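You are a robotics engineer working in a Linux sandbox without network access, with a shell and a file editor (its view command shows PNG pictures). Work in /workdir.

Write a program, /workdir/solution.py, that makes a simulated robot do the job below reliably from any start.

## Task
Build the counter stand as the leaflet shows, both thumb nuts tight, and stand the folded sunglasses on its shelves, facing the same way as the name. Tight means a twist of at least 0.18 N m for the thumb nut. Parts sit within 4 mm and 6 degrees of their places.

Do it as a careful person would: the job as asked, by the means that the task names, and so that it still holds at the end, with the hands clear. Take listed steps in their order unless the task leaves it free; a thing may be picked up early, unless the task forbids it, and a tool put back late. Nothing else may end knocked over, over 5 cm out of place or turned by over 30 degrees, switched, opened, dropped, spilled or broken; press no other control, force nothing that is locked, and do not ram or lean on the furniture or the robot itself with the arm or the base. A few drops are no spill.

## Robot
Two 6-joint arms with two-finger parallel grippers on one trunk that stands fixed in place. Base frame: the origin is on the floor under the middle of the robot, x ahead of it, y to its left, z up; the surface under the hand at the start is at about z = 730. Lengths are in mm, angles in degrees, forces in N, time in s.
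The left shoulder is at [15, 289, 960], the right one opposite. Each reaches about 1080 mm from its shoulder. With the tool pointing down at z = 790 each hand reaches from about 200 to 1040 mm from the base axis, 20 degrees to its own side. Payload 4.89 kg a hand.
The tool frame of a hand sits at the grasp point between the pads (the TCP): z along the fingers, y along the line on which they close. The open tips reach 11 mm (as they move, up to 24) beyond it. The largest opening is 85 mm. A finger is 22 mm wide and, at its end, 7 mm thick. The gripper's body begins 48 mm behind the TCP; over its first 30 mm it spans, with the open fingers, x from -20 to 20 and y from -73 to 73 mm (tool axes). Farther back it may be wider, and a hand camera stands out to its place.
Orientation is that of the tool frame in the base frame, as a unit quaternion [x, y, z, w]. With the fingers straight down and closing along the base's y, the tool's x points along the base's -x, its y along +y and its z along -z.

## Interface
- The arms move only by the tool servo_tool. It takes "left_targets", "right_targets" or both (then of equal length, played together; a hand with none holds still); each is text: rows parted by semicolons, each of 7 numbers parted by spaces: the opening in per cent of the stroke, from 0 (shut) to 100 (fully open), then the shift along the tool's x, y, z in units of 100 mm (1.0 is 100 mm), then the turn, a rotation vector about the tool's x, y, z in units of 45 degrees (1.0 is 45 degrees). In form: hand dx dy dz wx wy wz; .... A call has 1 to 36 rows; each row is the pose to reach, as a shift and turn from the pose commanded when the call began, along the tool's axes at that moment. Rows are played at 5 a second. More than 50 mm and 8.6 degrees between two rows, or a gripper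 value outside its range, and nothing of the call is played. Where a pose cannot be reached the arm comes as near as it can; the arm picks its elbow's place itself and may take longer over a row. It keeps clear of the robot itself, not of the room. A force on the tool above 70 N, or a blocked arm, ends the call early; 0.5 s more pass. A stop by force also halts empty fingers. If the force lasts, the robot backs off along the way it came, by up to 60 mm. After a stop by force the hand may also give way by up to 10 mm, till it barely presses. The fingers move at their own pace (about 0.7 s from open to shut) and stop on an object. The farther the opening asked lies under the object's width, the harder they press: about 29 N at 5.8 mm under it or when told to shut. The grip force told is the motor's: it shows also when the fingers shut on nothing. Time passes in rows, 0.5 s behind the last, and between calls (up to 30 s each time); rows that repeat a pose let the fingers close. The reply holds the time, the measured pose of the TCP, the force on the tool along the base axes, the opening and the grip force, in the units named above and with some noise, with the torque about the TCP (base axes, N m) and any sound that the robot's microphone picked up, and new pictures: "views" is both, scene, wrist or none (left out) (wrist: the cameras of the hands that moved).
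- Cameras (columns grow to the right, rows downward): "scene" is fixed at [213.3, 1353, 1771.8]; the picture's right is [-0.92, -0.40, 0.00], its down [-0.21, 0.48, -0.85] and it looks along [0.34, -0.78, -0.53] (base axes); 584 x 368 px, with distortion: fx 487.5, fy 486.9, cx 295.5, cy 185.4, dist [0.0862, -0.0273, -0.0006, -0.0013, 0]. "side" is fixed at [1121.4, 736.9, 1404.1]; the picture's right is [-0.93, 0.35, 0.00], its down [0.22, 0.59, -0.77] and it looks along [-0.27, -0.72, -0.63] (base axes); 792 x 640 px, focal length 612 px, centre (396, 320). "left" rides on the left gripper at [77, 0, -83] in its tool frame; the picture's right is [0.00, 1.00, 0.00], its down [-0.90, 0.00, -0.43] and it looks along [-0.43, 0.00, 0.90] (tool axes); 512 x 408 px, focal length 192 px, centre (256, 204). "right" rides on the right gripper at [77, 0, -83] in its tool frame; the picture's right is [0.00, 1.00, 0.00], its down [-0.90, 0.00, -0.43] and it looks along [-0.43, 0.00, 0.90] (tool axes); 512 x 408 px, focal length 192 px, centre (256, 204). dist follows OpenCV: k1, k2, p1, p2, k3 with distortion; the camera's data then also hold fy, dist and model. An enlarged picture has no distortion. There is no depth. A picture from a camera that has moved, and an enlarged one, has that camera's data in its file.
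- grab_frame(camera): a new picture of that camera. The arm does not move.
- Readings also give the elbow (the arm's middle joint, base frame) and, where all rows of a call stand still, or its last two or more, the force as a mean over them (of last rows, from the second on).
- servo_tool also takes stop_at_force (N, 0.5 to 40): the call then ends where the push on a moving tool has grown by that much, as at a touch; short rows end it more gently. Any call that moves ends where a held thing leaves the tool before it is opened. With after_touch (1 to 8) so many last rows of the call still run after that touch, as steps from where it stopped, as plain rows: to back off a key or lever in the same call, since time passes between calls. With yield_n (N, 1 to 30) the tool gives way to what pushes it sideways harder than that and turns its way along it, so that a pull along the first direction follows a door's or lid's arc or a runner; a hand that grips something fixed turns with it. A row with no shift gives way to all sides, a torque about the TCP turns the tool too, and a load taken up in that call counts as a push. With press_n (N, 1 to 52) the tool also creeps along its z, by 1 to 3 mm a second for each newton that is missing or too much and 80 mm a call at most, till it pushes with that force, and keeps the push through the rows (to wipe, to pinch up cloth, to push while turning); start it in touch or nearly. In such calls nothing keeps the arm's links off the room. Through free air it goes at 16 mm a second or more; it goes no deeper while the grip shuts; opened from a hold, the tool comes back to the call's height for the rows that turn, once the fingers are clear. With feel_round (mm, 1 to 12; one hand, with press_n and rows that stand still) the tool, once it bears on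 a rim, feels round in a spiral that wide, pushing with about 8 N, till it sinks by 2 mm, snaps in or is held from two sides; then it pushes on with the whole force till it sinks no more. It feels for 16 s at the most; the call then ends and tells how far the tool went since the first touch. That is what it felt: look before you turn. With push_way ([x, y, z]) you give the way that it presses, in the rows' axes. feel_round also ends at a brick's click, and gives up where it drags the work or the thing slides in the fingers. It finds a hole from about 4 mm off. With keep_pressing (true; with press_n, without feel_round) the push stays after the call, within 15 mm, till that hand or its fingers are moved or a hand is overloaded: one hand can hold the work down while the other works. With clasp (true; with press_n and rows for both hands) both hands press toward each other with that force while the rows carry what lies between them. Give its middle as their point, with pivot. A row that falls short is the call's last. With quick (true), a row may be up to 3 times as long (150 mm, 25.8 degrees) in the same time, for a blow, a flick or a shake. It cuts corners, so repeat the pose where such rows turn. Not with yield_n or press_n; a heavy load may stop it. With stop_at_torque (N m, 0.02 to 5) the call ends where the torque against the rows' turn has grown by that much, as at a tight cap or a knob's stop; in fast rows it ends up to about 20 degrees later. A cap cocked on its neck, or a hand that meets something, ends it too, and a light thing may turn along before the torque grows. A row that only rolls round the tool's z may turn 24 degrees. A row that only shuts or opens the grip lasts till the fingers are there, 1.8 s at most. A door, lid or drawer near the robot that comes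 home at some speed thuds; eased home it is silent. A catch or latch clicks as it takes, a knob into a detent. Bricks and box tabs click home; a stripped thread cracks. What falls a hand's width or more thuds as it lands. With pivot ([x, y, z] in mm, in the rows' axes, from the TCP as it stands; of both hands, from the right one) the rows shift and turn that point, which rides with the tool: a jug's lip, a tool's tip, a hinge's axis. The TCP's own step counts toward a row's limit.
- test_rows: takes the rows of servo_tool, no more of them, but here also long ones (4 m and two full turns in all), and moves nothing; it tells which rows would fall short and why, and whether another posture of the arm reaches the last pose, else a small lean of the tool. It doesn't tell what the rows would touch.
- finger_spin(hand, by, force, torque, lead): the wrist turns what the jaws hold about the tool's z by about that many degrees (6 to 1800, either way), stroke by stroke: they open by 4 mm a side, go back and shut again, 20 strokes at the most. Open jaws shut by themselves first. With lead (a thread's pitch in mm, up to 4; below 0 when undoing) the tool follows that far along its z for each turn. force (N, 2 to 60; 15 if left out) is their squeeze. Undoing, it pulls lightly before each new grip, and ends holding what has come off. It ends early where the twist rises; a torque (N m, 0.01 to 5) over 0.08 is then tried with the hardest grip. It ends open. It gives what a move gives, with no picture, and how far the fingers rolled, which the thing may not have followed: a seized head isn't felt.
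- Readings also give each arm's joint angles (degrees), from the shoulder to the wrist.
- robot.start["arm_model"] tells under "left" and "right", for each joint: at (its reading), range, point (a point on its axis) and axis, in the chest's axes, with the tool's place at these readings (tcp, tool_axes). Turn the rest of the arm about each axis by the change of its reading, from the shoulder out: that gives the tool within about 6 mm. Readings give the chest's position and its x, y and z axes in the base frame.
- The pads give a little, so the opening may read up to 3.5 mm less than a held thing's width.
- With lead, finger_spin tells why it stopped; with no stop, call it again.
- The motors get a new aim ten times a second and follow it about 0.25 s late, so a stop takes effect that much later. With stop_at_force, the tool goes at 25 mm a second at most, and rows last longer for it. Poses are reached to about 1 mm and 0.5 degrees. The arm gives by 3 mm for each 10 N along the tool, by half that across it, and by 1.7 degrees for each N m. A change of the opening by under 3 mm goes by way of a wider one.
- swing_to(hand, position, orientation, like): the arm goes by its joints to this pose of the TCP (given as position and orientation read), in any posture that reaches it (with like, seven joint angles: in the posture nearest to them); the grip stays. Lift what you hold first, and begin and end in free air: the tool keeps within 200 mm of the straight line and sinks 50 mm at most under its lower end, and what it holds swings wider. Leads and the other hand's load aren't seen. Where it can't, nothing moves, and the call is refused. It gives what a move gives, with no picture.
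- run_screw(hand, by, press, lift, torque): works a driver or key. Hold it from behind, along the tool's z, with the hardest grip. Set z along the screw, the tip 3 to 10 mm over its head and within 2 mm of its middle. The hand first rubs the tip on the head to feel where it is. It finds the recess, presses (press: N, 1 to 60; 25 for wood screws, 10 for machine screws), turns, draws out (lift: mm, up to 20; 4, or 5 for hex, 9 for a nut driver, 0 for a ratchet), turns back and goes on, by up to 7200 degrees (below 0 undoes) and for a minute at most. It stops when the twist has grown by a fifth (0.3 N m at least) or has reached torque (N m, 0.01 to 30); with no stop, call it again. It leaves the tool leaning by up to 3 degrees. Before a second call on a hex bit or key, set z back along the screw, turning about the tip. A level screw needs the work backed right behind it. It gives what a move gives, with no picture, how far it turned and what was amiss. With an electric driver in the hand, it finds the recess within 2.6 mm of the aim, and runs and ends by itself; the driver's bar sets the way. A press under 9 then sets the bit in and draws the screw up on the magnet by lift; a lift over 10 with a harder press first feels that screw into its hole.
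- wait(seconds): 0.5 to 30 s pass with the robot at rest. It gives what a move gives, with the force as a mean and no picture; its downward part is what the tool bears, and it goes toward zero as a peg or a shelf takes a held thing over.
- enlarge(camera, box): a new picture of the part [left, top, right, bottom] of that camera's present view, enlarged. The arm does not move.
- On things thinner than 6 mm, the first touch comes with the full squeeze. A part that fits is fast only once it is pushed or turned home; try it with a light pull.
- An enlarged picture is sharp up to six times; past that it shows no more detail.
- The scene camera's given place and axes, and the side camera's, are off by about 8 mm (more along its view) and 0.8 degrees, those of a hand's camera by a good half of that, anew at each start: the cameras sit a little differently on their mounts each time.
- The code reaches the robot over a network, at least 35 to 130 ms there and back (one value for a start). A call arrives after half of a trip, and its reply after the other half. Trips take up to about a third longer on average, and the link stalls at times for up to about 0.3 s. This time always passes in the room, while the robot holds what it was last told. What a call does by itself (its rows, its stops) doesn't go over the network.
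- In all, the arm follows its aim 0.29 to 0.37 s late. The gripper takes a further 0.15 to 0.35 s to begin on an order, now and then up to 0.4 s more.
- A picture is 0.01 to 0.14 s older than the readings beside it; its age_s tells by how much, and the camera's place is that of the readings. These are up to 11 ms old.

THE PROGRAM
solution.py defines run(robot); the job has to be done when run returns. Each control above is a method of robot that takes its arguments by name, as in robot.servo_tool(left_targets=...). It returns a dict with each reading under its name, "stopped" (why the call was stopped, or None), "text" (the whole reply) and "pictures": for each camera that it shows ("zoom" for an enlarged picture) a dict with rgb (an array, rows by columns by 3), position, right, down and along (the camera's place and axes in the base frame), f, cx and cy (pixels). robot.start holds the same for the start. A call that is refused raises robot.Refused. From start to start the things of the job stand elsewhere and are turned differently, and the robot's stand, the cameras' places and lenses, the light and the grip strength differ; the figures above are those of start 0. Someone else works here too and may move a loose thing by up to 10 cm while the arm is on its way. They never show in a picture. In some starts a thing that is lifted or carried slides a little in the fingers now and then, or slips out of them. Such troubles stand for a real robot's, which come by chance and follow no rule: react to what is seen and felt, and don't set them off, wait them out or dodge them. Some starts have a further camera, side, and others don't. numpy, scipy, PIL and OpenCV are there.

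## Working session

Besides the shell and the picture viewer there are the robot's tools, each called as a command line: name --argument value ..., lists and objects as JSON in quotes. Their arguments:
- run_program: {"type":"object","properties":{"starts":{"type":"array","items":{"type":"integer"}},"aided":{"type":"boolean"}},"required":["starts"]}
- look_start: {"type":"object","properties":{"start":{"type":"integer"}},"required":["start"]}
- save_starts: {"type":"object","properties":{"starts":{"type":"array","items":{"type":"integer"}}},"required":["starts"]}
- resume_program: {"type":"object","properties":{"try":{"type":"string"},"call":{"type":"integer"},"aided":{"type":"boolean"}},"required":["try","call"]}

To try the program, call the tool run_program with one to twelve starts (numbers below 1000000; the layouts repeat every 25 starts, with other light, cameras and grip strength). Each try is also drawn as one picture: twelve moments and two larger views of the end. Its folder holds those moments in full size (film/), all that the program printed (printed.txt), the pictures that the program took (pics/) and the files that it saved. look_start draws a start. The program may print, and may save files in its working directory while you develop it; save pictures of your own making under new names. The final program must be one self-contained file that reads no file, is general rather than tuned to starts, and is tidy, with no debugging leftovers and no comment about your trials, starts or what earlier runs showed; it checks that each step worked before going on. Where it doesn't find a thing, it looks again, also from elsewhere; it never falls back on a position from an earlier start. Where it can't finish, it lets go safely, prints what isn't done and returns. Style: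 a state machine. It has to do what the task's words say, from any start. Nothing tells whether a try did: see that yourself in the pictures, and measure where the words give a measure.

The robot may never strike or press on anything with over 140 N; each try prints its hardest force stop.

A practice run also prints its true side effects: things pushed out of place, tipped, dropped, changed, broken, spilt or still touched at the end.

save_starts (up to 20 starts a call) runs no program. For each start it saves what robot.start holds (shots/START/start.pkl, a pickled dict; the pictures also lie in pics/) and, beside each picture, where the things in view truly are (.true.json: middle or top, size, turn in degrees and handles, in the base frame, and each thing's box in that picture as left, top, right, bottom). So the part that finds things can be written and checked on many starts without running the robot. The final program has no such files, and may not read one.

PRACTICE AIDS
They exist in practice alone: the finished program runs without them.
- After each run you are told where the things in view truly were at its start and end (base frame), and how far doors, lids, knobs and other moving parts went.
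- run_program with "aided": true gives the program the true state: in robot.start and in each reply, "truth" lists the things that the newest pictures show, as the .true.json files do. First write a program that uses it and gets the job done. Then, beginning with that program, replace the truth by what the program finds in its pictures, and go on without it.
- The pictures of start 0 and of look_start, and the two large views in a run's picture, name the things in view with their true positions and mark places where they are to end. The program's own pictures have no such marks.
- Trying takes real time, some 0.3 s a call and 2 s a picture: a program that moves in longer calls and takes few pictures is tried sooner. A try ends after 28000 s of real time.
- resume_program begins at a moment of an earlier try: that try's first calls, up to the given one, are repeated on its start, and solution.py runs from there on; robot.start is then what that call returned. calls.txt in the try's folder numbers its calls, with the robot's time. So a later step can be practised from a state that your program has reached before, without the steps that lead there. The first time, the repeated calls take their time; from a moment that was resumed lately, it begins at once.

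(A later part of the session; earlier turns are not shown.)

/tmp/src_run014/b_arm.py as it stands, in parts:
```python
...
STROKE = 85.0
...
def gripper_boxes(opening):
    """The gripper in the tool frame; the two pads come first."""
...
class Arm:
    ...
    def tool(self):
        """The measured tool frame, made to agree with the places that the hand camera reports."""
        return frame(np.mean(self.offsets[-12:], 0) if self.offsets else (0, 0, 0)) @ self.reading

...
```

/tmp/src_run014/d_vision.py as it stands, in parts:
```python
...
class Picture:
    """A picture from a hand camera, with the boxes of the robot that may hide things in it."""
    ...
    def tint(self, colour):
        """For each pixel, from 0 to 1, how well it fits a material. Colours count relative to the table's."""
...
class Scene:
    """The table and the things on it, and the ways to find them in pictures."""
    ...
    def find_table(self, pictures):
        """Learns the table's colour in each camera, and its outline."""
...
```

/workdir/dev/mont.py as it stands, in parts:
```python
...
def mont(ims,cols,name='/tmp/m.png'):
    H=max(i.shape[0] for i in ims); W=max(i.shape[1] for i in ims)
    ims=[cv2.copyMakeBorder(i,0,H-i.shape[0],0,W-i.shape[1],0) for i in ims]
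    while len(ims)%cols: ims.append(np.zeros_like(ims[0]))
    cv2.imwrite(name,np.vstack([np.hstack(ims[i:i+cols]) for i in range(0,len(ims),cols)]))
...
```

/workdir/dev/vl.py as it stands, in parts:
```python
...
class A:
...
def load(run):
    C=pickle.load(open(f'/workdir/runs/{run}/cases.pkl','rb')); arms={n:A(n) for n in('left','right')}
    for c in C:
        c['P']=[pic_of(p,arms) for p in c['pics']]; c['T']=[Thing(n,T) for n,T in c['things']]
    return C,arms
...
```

View /workdir/runs/014_start7/film.png

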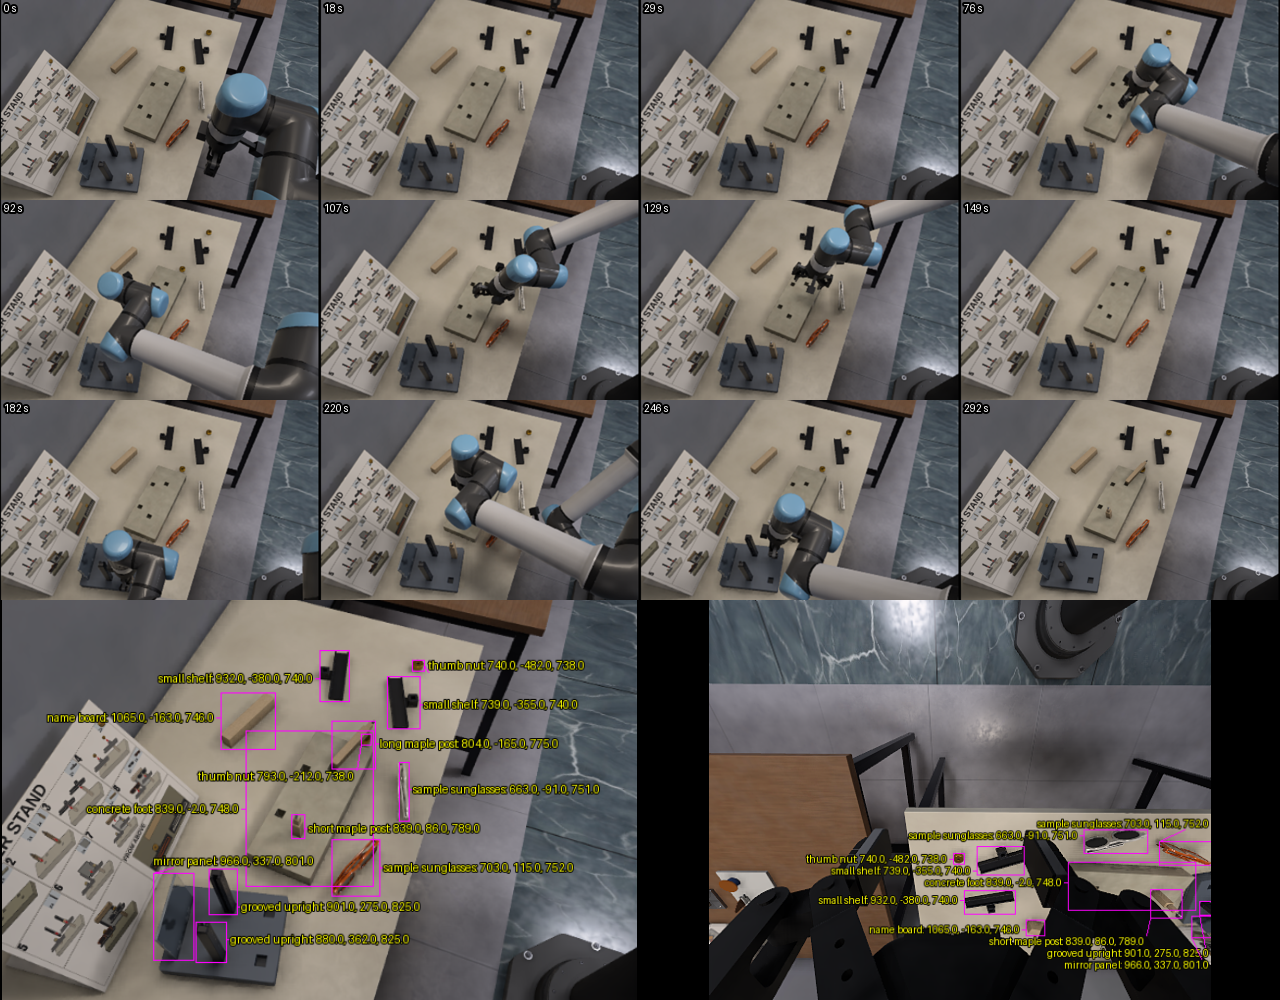

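```bash
cd /workdir && show(){ awk -v a=$2 -v b=$3 '/^ *[0-9]+ [A-Z_]+ /{p=($1>=a&&$1<=b)} p' runs/$1/printed.txt | grep -v '^\.$' | grep -v stop_at_torque | cut -c1-190; }; show 014_start10 1270 1480; echo; echo ======12; show 014_start12 1230 1620
```

```text
1287 APPROACH board
     #112 measure board q0.95 a0.91 s0.79 shift [-2.1 -0.6  0. ] [ 0.   0.  -0.5] | true [1.2 0.1 0. ] yaw 0 tilt 0
1296 TAKE board
       > the force on the tool changed by as much as was   F [-0.4  0.9  2.5] tz 0.02 w 55.2 0.6 {'stop_at_force': 8}
take: the right hand met something
1307 RECOVER board
     plan board right seat 2.5 spot (0, 0, 19) w 28 skew 12 lean 30 cpu 1
1314 APPROACH board
     #113 measure board q0.07 a-0.53 s0.81 shift [ 2.3 -2.3  0. ] [0.  0.  1.7] | true [  2.9 -79.6   0. ] yaw 3 tilt 0
     #114 find board q1.00 a0.97 s0.53 at [1039.9 -469.1  730. ] up [0. 0. 1.] | true [2.1 1.1 0. ] yaw -180 tilt 0
     plan board right seat 3.5 spot (0, 0, 19) w 28 skew 22 lean 30 cpu 3
1319 APPROACH board
     #115 measure board q0.94 a0.89 s0.83 shift [0.4 0.6 0. ] [0.  0.  0.2] | true [1.7 0.5 0. ] yaw 0 tilt 0
1330 TAKE board
     #116 measure board q0.92 a0.83 s0.67 shift [0.8 0.2 0. ] [ 0.   0.  -0.1] | true [1.  0.3 0. ] yaw 0 tilt 0
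     clasp w 27.8 34.8 F [-0.9  1.1  5.2]
     plan board right seat 0.5 spot (0, 0, 19) w 28 skew 0 lean 30 cpu 0
1351 MOUNT board
     #117 measure board q0.74 a0.41 s1.51 shift [-3.  -0.3 -3.1] [-0.7 -0.1 -0.4] | true [ 1.3 -0.  -0.6] yaw 0 tilt 1
     #118 measure board q0.73 a0.37 s1.50 shift [-3.2 -0.6 -2.9] [-0.   0.5  0.8] | true [ 0.9 -0.2 -0.4] yaw 1 tilt 1
     markings 1.00
     markings 0.00
     #119 measure upright q0.96 a0.53 s0.41 shift [ 0.1 -0.  -0. ] [-0.1 -0.   0.7] | true [-0.2 -0.1 -0.4] yaw -1 tilt 0
     #120 measure upright q0.80 a0.55 s0.28 shift [ 0.1 -0.   0.1] [-0.1  0.  -0.5] | true [ 0.7 -0.7 -0.5] yaw 1 tilt 0
1377 RELEASE board
     #121 measure board q0.83 a0.53 s1.85 shift [ 1.2 -0.9  0.8] [0.9 0.1 0.2] | true [ 1.5  1.4 -1.2] yaw 0 tilt 0
     plan orange glasses left seat 0.6 spot (-54, 6.5, 32) w 19 skew 0 lean 15 cpu 0
1393 APPROACH orange glasses
     #122 measure orange glasses q0.85 a0.73 s0.78 shift [ 2.2 -1.3  0. ] [0. 0. 0.] | true [-0.7  1.8  0.5] yaw -0 tilt 0
1406 TAKE orange glasses
     #123 measure orange glasses q0.84 a0.67 s0.72 shift [ 0.  -0.1  0. ] [ 0.   0.  -0.1] | true [-0.7  1.9  0.5] yaw -0 tilt 0
     clasp w 12.1 19.2 F [0.2 0.7 0.9]
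take: the fingers did not find the orange glasses
1432 RECOVER orange glasses
     plan orange glasses left seat 0.6 spot (-54, 6.5, 32) w 19 skew 0 lean 15 cpu 0
1439 APPROACH orange glasses
     #124 measure orange glasses q0.85 a0.77 s0.84 shift [2.7 2.4 0. ] [ 0.   0.  -1.6] | true [-0.4 -0.7  0.5] yaw 0 tilt 0
1450 TAKE orange glasses
     #125 measure orange glasses q0.85 a0.64 s0.80 shift [-0.1 -0.1  0. ] [0.  0.  0.3] | true [-0.3 -0.6  0.5] yaw 0 tilt 0
     clasp w 11.9 19.0 F [0.9 0.9 0.9]
take: the fingers did not find the orange glasses
1474 RECOVER orange glasses
     plan orange glasses left seat 0.6 spot (-54, 6.5, 32) w 19 skew 0 lean 15 cpu 0

======12
1234 APPROACH board
     #108 measure board q0.92 a0.91 s1.05 shift [-0.3  0.9  0. ] [ 0.   0.  -0.2] | true [-1.5 -0.8  0. ] yaw 0 tilt 0
1245 TAKE board
     #109 measure board q0.98 a0.92 s0.82 shift [-1.2  0.3  0. ] [ 0.   0.  -0.2] | true [-0.3 -1.1  0. ] yaw 1 tilt 0
     clasp w 31.6 31.7 F [0.3 0.3 6.8]
     plan board right put down 2.6 spot (-62, 0, 19) w 28 skew 0 lean 0 cpu 1
1266 PUT_DOWN board
     #110 measure board q0.73 a0.77 s1.60 shift [-0.9  0.1 -2.2] [-0.3  0.3 -0. ] | true [-1.6 -3.8 -2.2] yaw 0 tilt 17
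     #111 measure board q0.72 a0.77 s1.59 shift [-0.9  0.2 -2.2] [-0.2  0.3 -0. ] | true [-1.5 -3.8 -2.2] yaw 0 tilt 17
       > the force on the tool changed by as much as was   F [ 0.8  0.4 -0.6] tz 0.03 w 29.5 31.5 {'stop_at_force': 3}
put_down: the board does not go down to its place
1293 RECOVER board
     plan board right put down 2.6 spot (-62, 0, 19) w 28 skew 0 lean 0 cpu 2
1298 PUT_DOWN board
     #112 measure board q0.74 a0.78 s1.59 shift [-0.1 -0.1  0.2] [-0.8 -0.4  0.1] | true [-0.4 -2.4 -1.6] yaw 1 tilt 12
     #113 measure board q0.75 a0.78 s1.59 shift [-0.1 -0.1  0.2] [-0.8 -0.4  0.1] | true [-0.4 -2.4 -1.6] yaw 1 tilt 12
       > the force on the tool changed by as much as was   F [0.3 0.7 1.1] tz 0.02 w 29.2 31.5 {'stop_at_force': 3}
put_down: the board does not go down to its place
1325 RECOVER board
     plan board right put down 2.6 spot (-62, 0, 19) w 28 skew 0 lean 0 cpu 2
1330 PUT_DOWN board
     #114 measure board q0.78 a0.81 s1.60 shift [ 0.6 -0.1  0.3] [-0.9 -0.   0.1] | true [-1.3 -2.2 -1.2] yaw 0 tilt 11
     #115 measure board q0.77 a0.81 s1.60 shift [ 0.5 -0.1  0.3] [-0.8 -0.   0.1] | true [-1.2 -2.3 -1.3] yaw 0 tilt 11
       > the force on the tool changed by as much as was   F [ 0.6 -0.2 -0.3] tz -0.01 w 29.2 31.2 {'stop_at_force': 3}
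     plan board left seat 0.5 spot (0, 0, 19) w 28 skew 0 lean 30 cpu 0
1366 APPROACH board
     #116 measure board q0.95 a0.91 s0.76 shift [-1.7 -2.8  0. ] [ 0.   0.  -0.5] | true [-0.3  0.8  0. ] yaw -1 tilt 0
1382 TAKE board
     #117 measure board q0.98 a0.88 s0.63 shift [0.3 0.4 0. ] [0.  0.  0.2] | true [-0.6  0.4  0. ] yaw -1 tilt 0
     clasp w 27.8 31.8 F [ 0.2 -0.5  0.1]
     plan board left seat 0.2 spot (0, 0, 19) w 28 skew 0 lean 30 cpu 0
1400 MOUNT board
     #118 measure board q0.83 a0.69 s1.48 shift [ 0.3  0.2 -0.9] [0.3 0.1 0.1] | true [-0.  -0.  -0.8] yaw -0 tilt 0
     #119 measure board q0.83 a0.69 s1.48 shift [ 0.4  0.2 -1. ] [0.3 0.1 0.1] | true [-0.  -0.  -0.8] yaw -0 tilt 0
     markings 1.00
     markings 0.00
     #120 measure upright q0.85 a0.62 s0.38 shift [-0.  -0.1 -0.1] [0.1 0.1 0.2] | true [ 0.5 -0.  -0.4] yaw 0 tilt 0
     #121 measure upright q0.79 a0.54 s0.48 shift [ 0.6 -0.1  0. ] [-0.1  0.1  0. ] | true [-0.  -0.8 -0.4] yaw 0 tilt 0
       > the force on the tool changed by as much as was  at [-1.2 -0.4  0. ] 0 F [ 0.8 -0.2  0.7] tz -0.03 w 27.8 31.7 {'stop_at_force': 6}
1423 RELEASE board
     #122 measure board q0.93 a0.71 s1.85 shift [-0.6 -0.3 -0.2] [1.3 0.  0.1] | true [-0.   0.3 -0.2] yaw 0 tilt 0
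     plan orange glasses left seat 0.4 spot (-36, 6.5, 32) w 19 skew 0 lean 0 cpu 0
1438 APPROACH orange glasses
     #123 measure orange glasses q0.87 a0.69 s0.80 shift [ 1.6 -1.   0. ] [0.  0.  0.2] | true [-0.7  0.9  0.5] yaw -1 tilt 0
1448 TAKE orange glasses
     #124 measure orange glasses q0.85 a0.63 s0.80 shift [-0.1  0.3  0. ] [ 0.   0.  -0.1] | true [-0.5  0.6  0.5] yaw -0 tilt 0
     clasp w 19.5 7.2 F [-0.4  1.3  0.3]
     plan orange glasses left seat 0.4 spot (-36, 6.5, 32) w 19 skew 0 lean 0 cpu 0
1468 MOUNT orange glasses
     #125 measure orange glasses q0.71 a0.43 s1.60 shift [ 0.8  0.2 -0.7] [-1.6  0.2  0. ] | true [ 0.3  0.9 -0.1] yaw -0 tilt 0
     #126 measure orange glasses q0.71 a0.42 s1.61 shift [ 0.9  0.2 -0.7] [-0.1  0.1  0. ] | true [-0.1  1.   0.2] yaw -0 tilt 0
     #127 measure shelf q0.86 a0.56 s1.46 shift [-0.3 -1.2  0.2] [ 1.  -0.1 -0.2] | true [-0.4  0.4 -0.2] yaw 1 tilt 1
       > the force on the tool changed by as much as was  at [-1.1 -1.5 -1.4] 0 F [ 0.8 -0.6  0.1] tz -0.02 w 19.5 6.9 {'stop_at_force': 3}
1492 RELEASE orange glasses
     #128 measure orange glasses q0.75 a0.42 s1.56 shift [-1.2 -1.2 -1.3] [ 0.  -0.2 -0.2] | true [0.2 0.8 0.4] yaw 1 tilt 2
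     plan white glasses right seat 0.4 spot (36, 6.5, 32) w 19 skew 0 lean 0 cpu 0
1508 APPROACH white glasses
     #129 measure white glasses q0.75 a0.74 s0.82 shift [ 1.7 -1.5  0. ] [ 0.   0.  -0.2] | true [-0.4  0.8 -0.5] yaw 0 tilt 0
1520 TAKE white glasses
     #130 measure white glasses q0.74 a0.64 s0.79 shift [ 0.1 -0.6  0. ] [0. 0. 0.] | true [-0.5  1.4 -0.5] yaw 0 tilt 0
     clasp w 17.6 10.1 F [ 0.4 -0.5 -0.4]
     plan white glasses right seat 0.4 spot (36, 6.5, 32) w 19 skew 0 lean 0 cpu 0
1541 MOUNT white glasses
     #131 measure white glasses q0.73 a0.17 s1.58 shift [ 2.1  1.  -1.5] [ 0.2  0.1 -0.6] | true [-0.9  0.8 -1.2] yaw 0 tilt 0
     #132 measure white glasses q0.61 a0.13 s1.59 shift [ 2.4  0.8 -7.8] [-0.1 -3.1 -0.6] | true [-0.8  1.6 -5.4] yaw 0 tilt 0
     #133 measure shelf q0.85 a0.74 s1.34 shift [ 0.8 -1.8 -0.2] [ 1.5 -0.1  0.2] | true [-0.8  0.6  0.5] yaw 0 tilt 1
       > the force on the tool changed by as much as was  at [ 1.3 -3.4  2. ] 0 F [0.2 0.5 0.1] tz 0.0 w 17.6 10.3 {'stop_at_force': 3}
1566 RELEASE white glasses
     #134 measure white glasses q0.71 a0.20 s1.66 shift [ 1.9 -3.1 -0.5] [-0.1  0.9  1.1] | true [-0.8  0.1 -1.3] yaw 0 tilt 1
     plan white glasses right seat 0.4 spot (36, 6.5, 32) w 19 skew 0 lean 0 cpu 0
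1581 INSPECT white glasses
     #135 measure short post q0.98 a0.94 s0.12 shift [ 0.2 -0.6 -0. ] [0.3 0.1 0.1] | true [-0.4  0.2 -0.2] yaw 1 tilt 2
     #136 measure long post q1.00 a0.93 s0.33 shift [ 0.8 -1.2 -0. ] [1.5 0.6 1.9] | true [0.3 0.6 0.7] yaw -2 tilt 1
     #137 measure shelf q0.69 a0.40 s1.12 shift [ 0.2 -0.8 -0.5] [-0.3  0.7 -0.2] | true [ 0.6  0.2 -0.1] yaw 1 tilt 2
     #138 measure shelf q0.76 a0.52 s1.15 shift [-2.   0.3  1.6] [0.3 0.4 0.1] | true [-0.7 -1.3 -0.2] yaw 0 tilt 1
     #139 measure nut q0.86 a0.59 s2.19 shift [ 0.  -1.  -0.9] [ 0.3 -0.3  0.1] | true [-0.3  0.3  0.7] yaw 94 tilt 2
     #140 measure nut q0.77 a0.43 s2.07 shift [ 0.2 -0.4 -0.7] [0.2 0.  0. ] | true [-0.8 -0.6  0.1] yaw -6 tilt 1
     #141 measure upright q0.85 a0.43 s0.81 shift [ 1.8 -0.7 -0. ] [0.2 0.2 0.6] | true [-0.2  1.9  0.8] yaw 0 tilt 0
     #142 measure upright q0.90 a0.29 s0.73 shift [0.6 1.8 0.1] [-0.1  0.   1.1] | true [ 0.3 -0.4 -0.1] yaw -0 tilt 0
     #143 measure mirror q0.93 a0.14 s0.51 shift [ 1.7  1.4 -0.7] [-0.8  0.1 -0.8] | true [-2.7  8.2 -0.5] yaw 1 tilt 0
     #144 measure board q0.86 a0.55 s1.88 shift [-0.8 -0.7  0.9] [-0.4 -0.2  0.1] | true [ 0.7 -0.4 -1.1] yaw 0 tilt 0
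     #145 measure orange glasses q0.77 a0.52 s1.54 shift [ 0.4  0.3 -0. ] [1.  0.8 0.3] | true [0.1 1.3 0.4] yaw 0 tilt 2
     #146 measure white glasses q0.71 a0.48 s1.71 shift [ 0.1 -0.9  2.8] [ 0.3 -1.4 -0.4] | true [ 0.1  0.1 -4.1] yaw 1 tilt 1
The stand is built and the sunglasses stand on it.
                                                                                                                                                                                              
t=1612 done 12/12
1293 put_down: the board does not go down to its place
1293 recover board
1325 put_down: the board does not go down to its place
1325 recover board
```

```bash
cd /workdir && show(){ awk -v a=$2 -v b=$3 '/^ *[0-9]+ [A-Z_]+ /{p=($1>=a&&$1<=b)} p' runs/$1/printed.txt | grep -v '^\.$' | grep -v stop_at_torque | cut -c1-190; }; show 014_start13 400 600; for s in 1 15; do echo == $s; cut -c1-170 runs/014_start$s/printed.txt; done; ls runs/014_start1/pics | head -8; cat runs/014_start1/pics/$(ls runs/014_start1/pics | grep json | head -6 | tail -1) | head -c 700
```

```text
 414 MOUNT shelf
     #70 measure shelf q0.91 a0.74 s1.48 shift [-0.8 -1.   1.7] [-0.4 -0.4 -0.2] | true [0.  1.2 1.4] yaw -0 tilt 0
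     #71 measure shelf q0.92 a0.75 s1.48 shift [-0.8 -1.   1.7] [-0.4 -0.4 -0.2] | true [0.  1.2 1.3] yaw -0 tilt 0
     #72 measure long post q0.98 a0.78 s0.68 shift [ 0.3  0.6 -0.2] [-0.6 -0.1 -0.3] | true [-0.9  0.2  0.2] yaw 90 tilt 0
       > the force on the tool changed by as much as was  at [-0.9  4.3 18.2] -0 F [-1.2  0.2  1.1] tz 0.04 w 23.8 28.6 {'stop_at_force': 6}
       > - at [-0.2  6.2 18.4] -1 F [-0.5  0.1  8.8] tz 0.01 w 23.8 28.5 {'press_n': 8}
mount: the shelf does not go down to its place
 462 RECOVER shelf
     plan shelf right seat 0.4 spot (0, 0, 14) w 24 skew 0 lean 30 cpu 0
 468 MOUNT shelf
     #73 measure shelf q0.90 a0.71 s1.48 shift [ 0.1 -0.  -0.1] [-0.  0.  0.] | true [-0.6  0.7  1.1] yaw 0 tilt 0
     #74 measure shelf q0.90 a0.71 s1.48 shift [ 0.1 -0.  -0.1] [-0.  0.  0.] | true [-0.6  0.7  1.1] yaw 0 tilt 0
     #75 measure long post q0.98 a0.79 s0.68 shift [-0.1  0.6 -0.1] [-0.6  0.  -0.5] | true [-0.9 -0.1  0.1] yaw 91 tilt 0
       > the force on the tool changed by as much as was  at [ 1.1  1.1 -0.8] -0 F [0.5 1.1 1.4] tz 0.01 w 23.8 29.1 {'stop_at_force': 6}
 497 RELEASE shelf
     #76 measure shelf q0.89 a0.73 s1.98 shift [ 1.6 -1.9 -1.4] [ 2.6  0.1 -0. ] | true [-0.9  1.1  1.3] yaw 0 tilt 3
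     plan nut right seat 0.8 spot (0, 0, 15) w 27.3 skew 0 lean 10 cpu 2
 513 APPROACH nut
     #77 measure nut q0.87 a0.80 s1.14 shift [1.  0.5 0. ] [ 0.   0.  -0.7] | true [ 0.9 -0.3  0. ] yaw 82 tilt 0
 521 TAKE nut
     #78 measure nut q0.11 a-0.67 s1.07 shift [-0.1  0.   0. ] [0. 0. 0.] | true [ 52.1 -46.3   0. ] yaw 82 tilt 0
take: the nut is no longer between the fingers
 536 RECOVER nut
     plan nut right seat 0.8 spot (0, 0, 15) w 27.3 skew 0 lean 10 cpu 2
 545 APPROACH nut
     #79 measure nut q0.01 a-0.69 s1.12 shift [ 0.1 -0.1  0. ] [ 0.  0. -0.] | true [ 51.8 -46.2   0. ] yaw 82 tilt 0
     #80 find nut q0.77 a0.69 s0.94 at [ 772.2 -412.6  730. ] up [0. 0. 1.] | true [1.8 0.6 0. ] yaw -2 tilt 0
     plan nut right seat 0.8 spot (0, 0, 15) w 27.3 skew 0 lean 10 cpu 2
 552 APPROACH nut
     #81 measure nut q1.00 a0.94 s1.14 shift [0.4 0.9 0. ] [ 0.  0. -2.] | true [ 1.4 -0.2  0. ] yaw 84 tilt 0
 568 TAKE nut
     #82 measure nut q0.99 a0.90 s1.07 shift [ 0.1 -0.1  0. ] [ 0.   0.  -1.2] | true [ 1.4 -0.1  0. ] yaw 83 tilt 0
     clasp w 27.7 28.4 F [-0.8 -0.8  0.2]
     plan nut right seat 0.6 spot (0, 0, 15) w 27.3 skew 0 lean 10 cpu 0
 590 MOUNT nut
     #83 measure nut q0.81 a0.63 s1.85 shift [ 0.2 -0.   0.5] [-0.1 -0.   0. ] | true [1.1 0.1 0.1] yaw 80 tilt 1
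     #84 measure nut q0.81 a0.63 s1.85 shift [ 0.2 -0.   0.5] [-0.1 -0.   0. ] | true [1.1 0.1 0.1] yaw 80 tilt 1
     #85 measure shelf q0.67 a0.74 s0.83 shift [-0.9 -1.1  0. ] [0.4 1.4 0.8] | true [-0.1 -1.2 -0.8] yaw -1 tilt 3
     #86 measure stud q0.89 a0.25 s1.40 shift [-0.5  0.7 -0.1] [0. 0. 0.] 
       > the force on the tool changed by as much as was  at [-1.3  0.7 10.6] 0 F [-0.3  0.1  1.5] tz 0.01 w 27.7 28.8 {'stop_at_force': 6}
       > it sank and bears again, or is held from two sid at [2.2 0.9 5.3] 1 F [-1.5  0.3  0.9] tz 0.03 w 27.4 29.2 {'press_n': 8}
== 1
   0 SURVEY 
     #2 find easel q0.67 a0.80 s1.97 at [1059.1  364.8  730. ] up [0. 0. 1.] 
     #3 find foot q0.51 a0.11 s5.42 at [888.  -63.5 730. ] up [0. 0. 1.] | true [-11.   -1.5   0. ] yaw -0 tilt 0
     #4 find foot q0.45 a0.15 s10.57 at [875.3 -63.4 730. ] up [0. 0. 1.] | true [ 1.7 -1.6  0. ] yaw 0 tilt 0
== 15
   0 SURVEY 
     #2 find easel q0.73 a0.80 s2.76 at [1050.6  171.4  730. ] up [0. 0. 1.] 
     #3 find foot q0.31 a0.42 s0.64 at [1135.2  332.5  730. ] up [0. 0. 1.] | true [-242.2 -432.5    0. ] yaw -157 tilt 0
     calibrated False | true [-237.3 -437.8   -0.5] yaw -157 tilt 0
     calibrated False | true [-244.  -438.7    1.3] yaw -159 tilt 0
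     calibrated False | true [-245.5 -437.5   -0.2] yaw -158 tilt 0
     cam [[3.5, 1.46, -7.69, 0.26, 0.36, -0.04], [0.45, -2.77, 8.78, -0.04, -0.41, 0.34]] foot [array([1138.5,  337.5,  730.2])] 2
 110 ALIGN_CAMERAS 
000_left.json
000_left.png
000_right.json
000_right.png
000_scene.json
000_scene.png
000_side.json
000_side.png
{"position": [529.7, -237.7, 1123.9], "right": [-0.0003, 1.0, 0.0009], "down": [0.9023, -0.0001, 0.4311], "along": [0.4311, 0.0009, -0.9023], "f": 334.1, "cx": 256.0, "cy": 69.9, "age_s": 0.11}
```

```bash
cd /workdir && ls runs/014_start15/pics | tr '\n' ' '; cat > dev/pz.py <<'EOF'
"""pictures of a run without cases.pkl"""
from cl import *
import json
def zooms(run,arms=None):
    arms=arms or {n:A(n) for n in('left','right')}; out=[]
    for f in sorted(glob.glob(f'/workdir/runs/{run}/pics/*zoom*.png')):
        d=json.load(open(f[:-4]+'.json')); d['rgb']=cv2.imread(f)[:,:,::-1].copy(); out.append(d)
    return out,arms
def survey_pics(run,n=8):
    Z_,arms=zooms(run); P=[]
    for k,d in enumerate(Z_[2:2+n]):
        p=Picture(d,arms['left' if k%8<4 else 'right'],np.zeros((0,4,4))); p.screens=p.tool@gripper_boxes(STROKE)[:-3]; P.append(p)
    return P,arms
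if __name__=='__main__':
    ims=[]
    for run in sys.argv[1:]:
        P,arms=survey_pics(run); S=Scene(); S.find_table(P)
        for p in [P[i] for i in (2,3,6)]:
            ims+=[p.rgb[:,:,::-1].copy(),cv2.cvtColor((p.tint('pit')*255).astype(np.uint8),cv2.COLOR_GRAY2BGR)]
    mont(ims,4)
EOF
cd dev; python pz.py 014_start1 014_start15
```

```text
000_left.json 000_left.png 000_right.json 000_right.png 000_scene.json 000_scene.png 000_side.json 000_side.png 001_zoom.json 001_zoom.png 002_zoom.json 002_zoom.png 005_zoom.json 005_zoom.png 009_zoom.json 009_zoom.png 012_zoom.json 012_zoom.png 016_zoom.json 016_zoom.png 021_zoom.json 021_zoom.png 025_zoom.json 025_zoom.png 028_zoom.json 028_zoom.png 032_zoom.json 032_zoom.png 037_zoom.json 037_zoom.png 040_zoom.json 040_zoom.png 044_zoom.json 044_zoom.png 047_zoom.json 047_zoom.png 052_zoom.json 052_zoom.png 056_zoom.json 056_zoom.png 059_zoom.json 059_zoom.png 063_zoom.json 063_zoom.png 068_zoom.json 068_zoom.png 071_zoom.json 071_zoom.png 075_zoom.json 075_zoom.png 078_zoom.json 078_zoom.png 083_zoom.json 083_zoom.png 087_zoom.json 087_zoom.png 090_zoom.json 090_zoom.png 094_zoom.json 094_zoom.png 099_zoom.json 099_zoom.png 104_zoom.json 104_zoom.png 108_zoom.json 108_zoom.png 111_zoom.json 111_zoom.png 115_zoom.json 115_zoom.png import 2.9
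```

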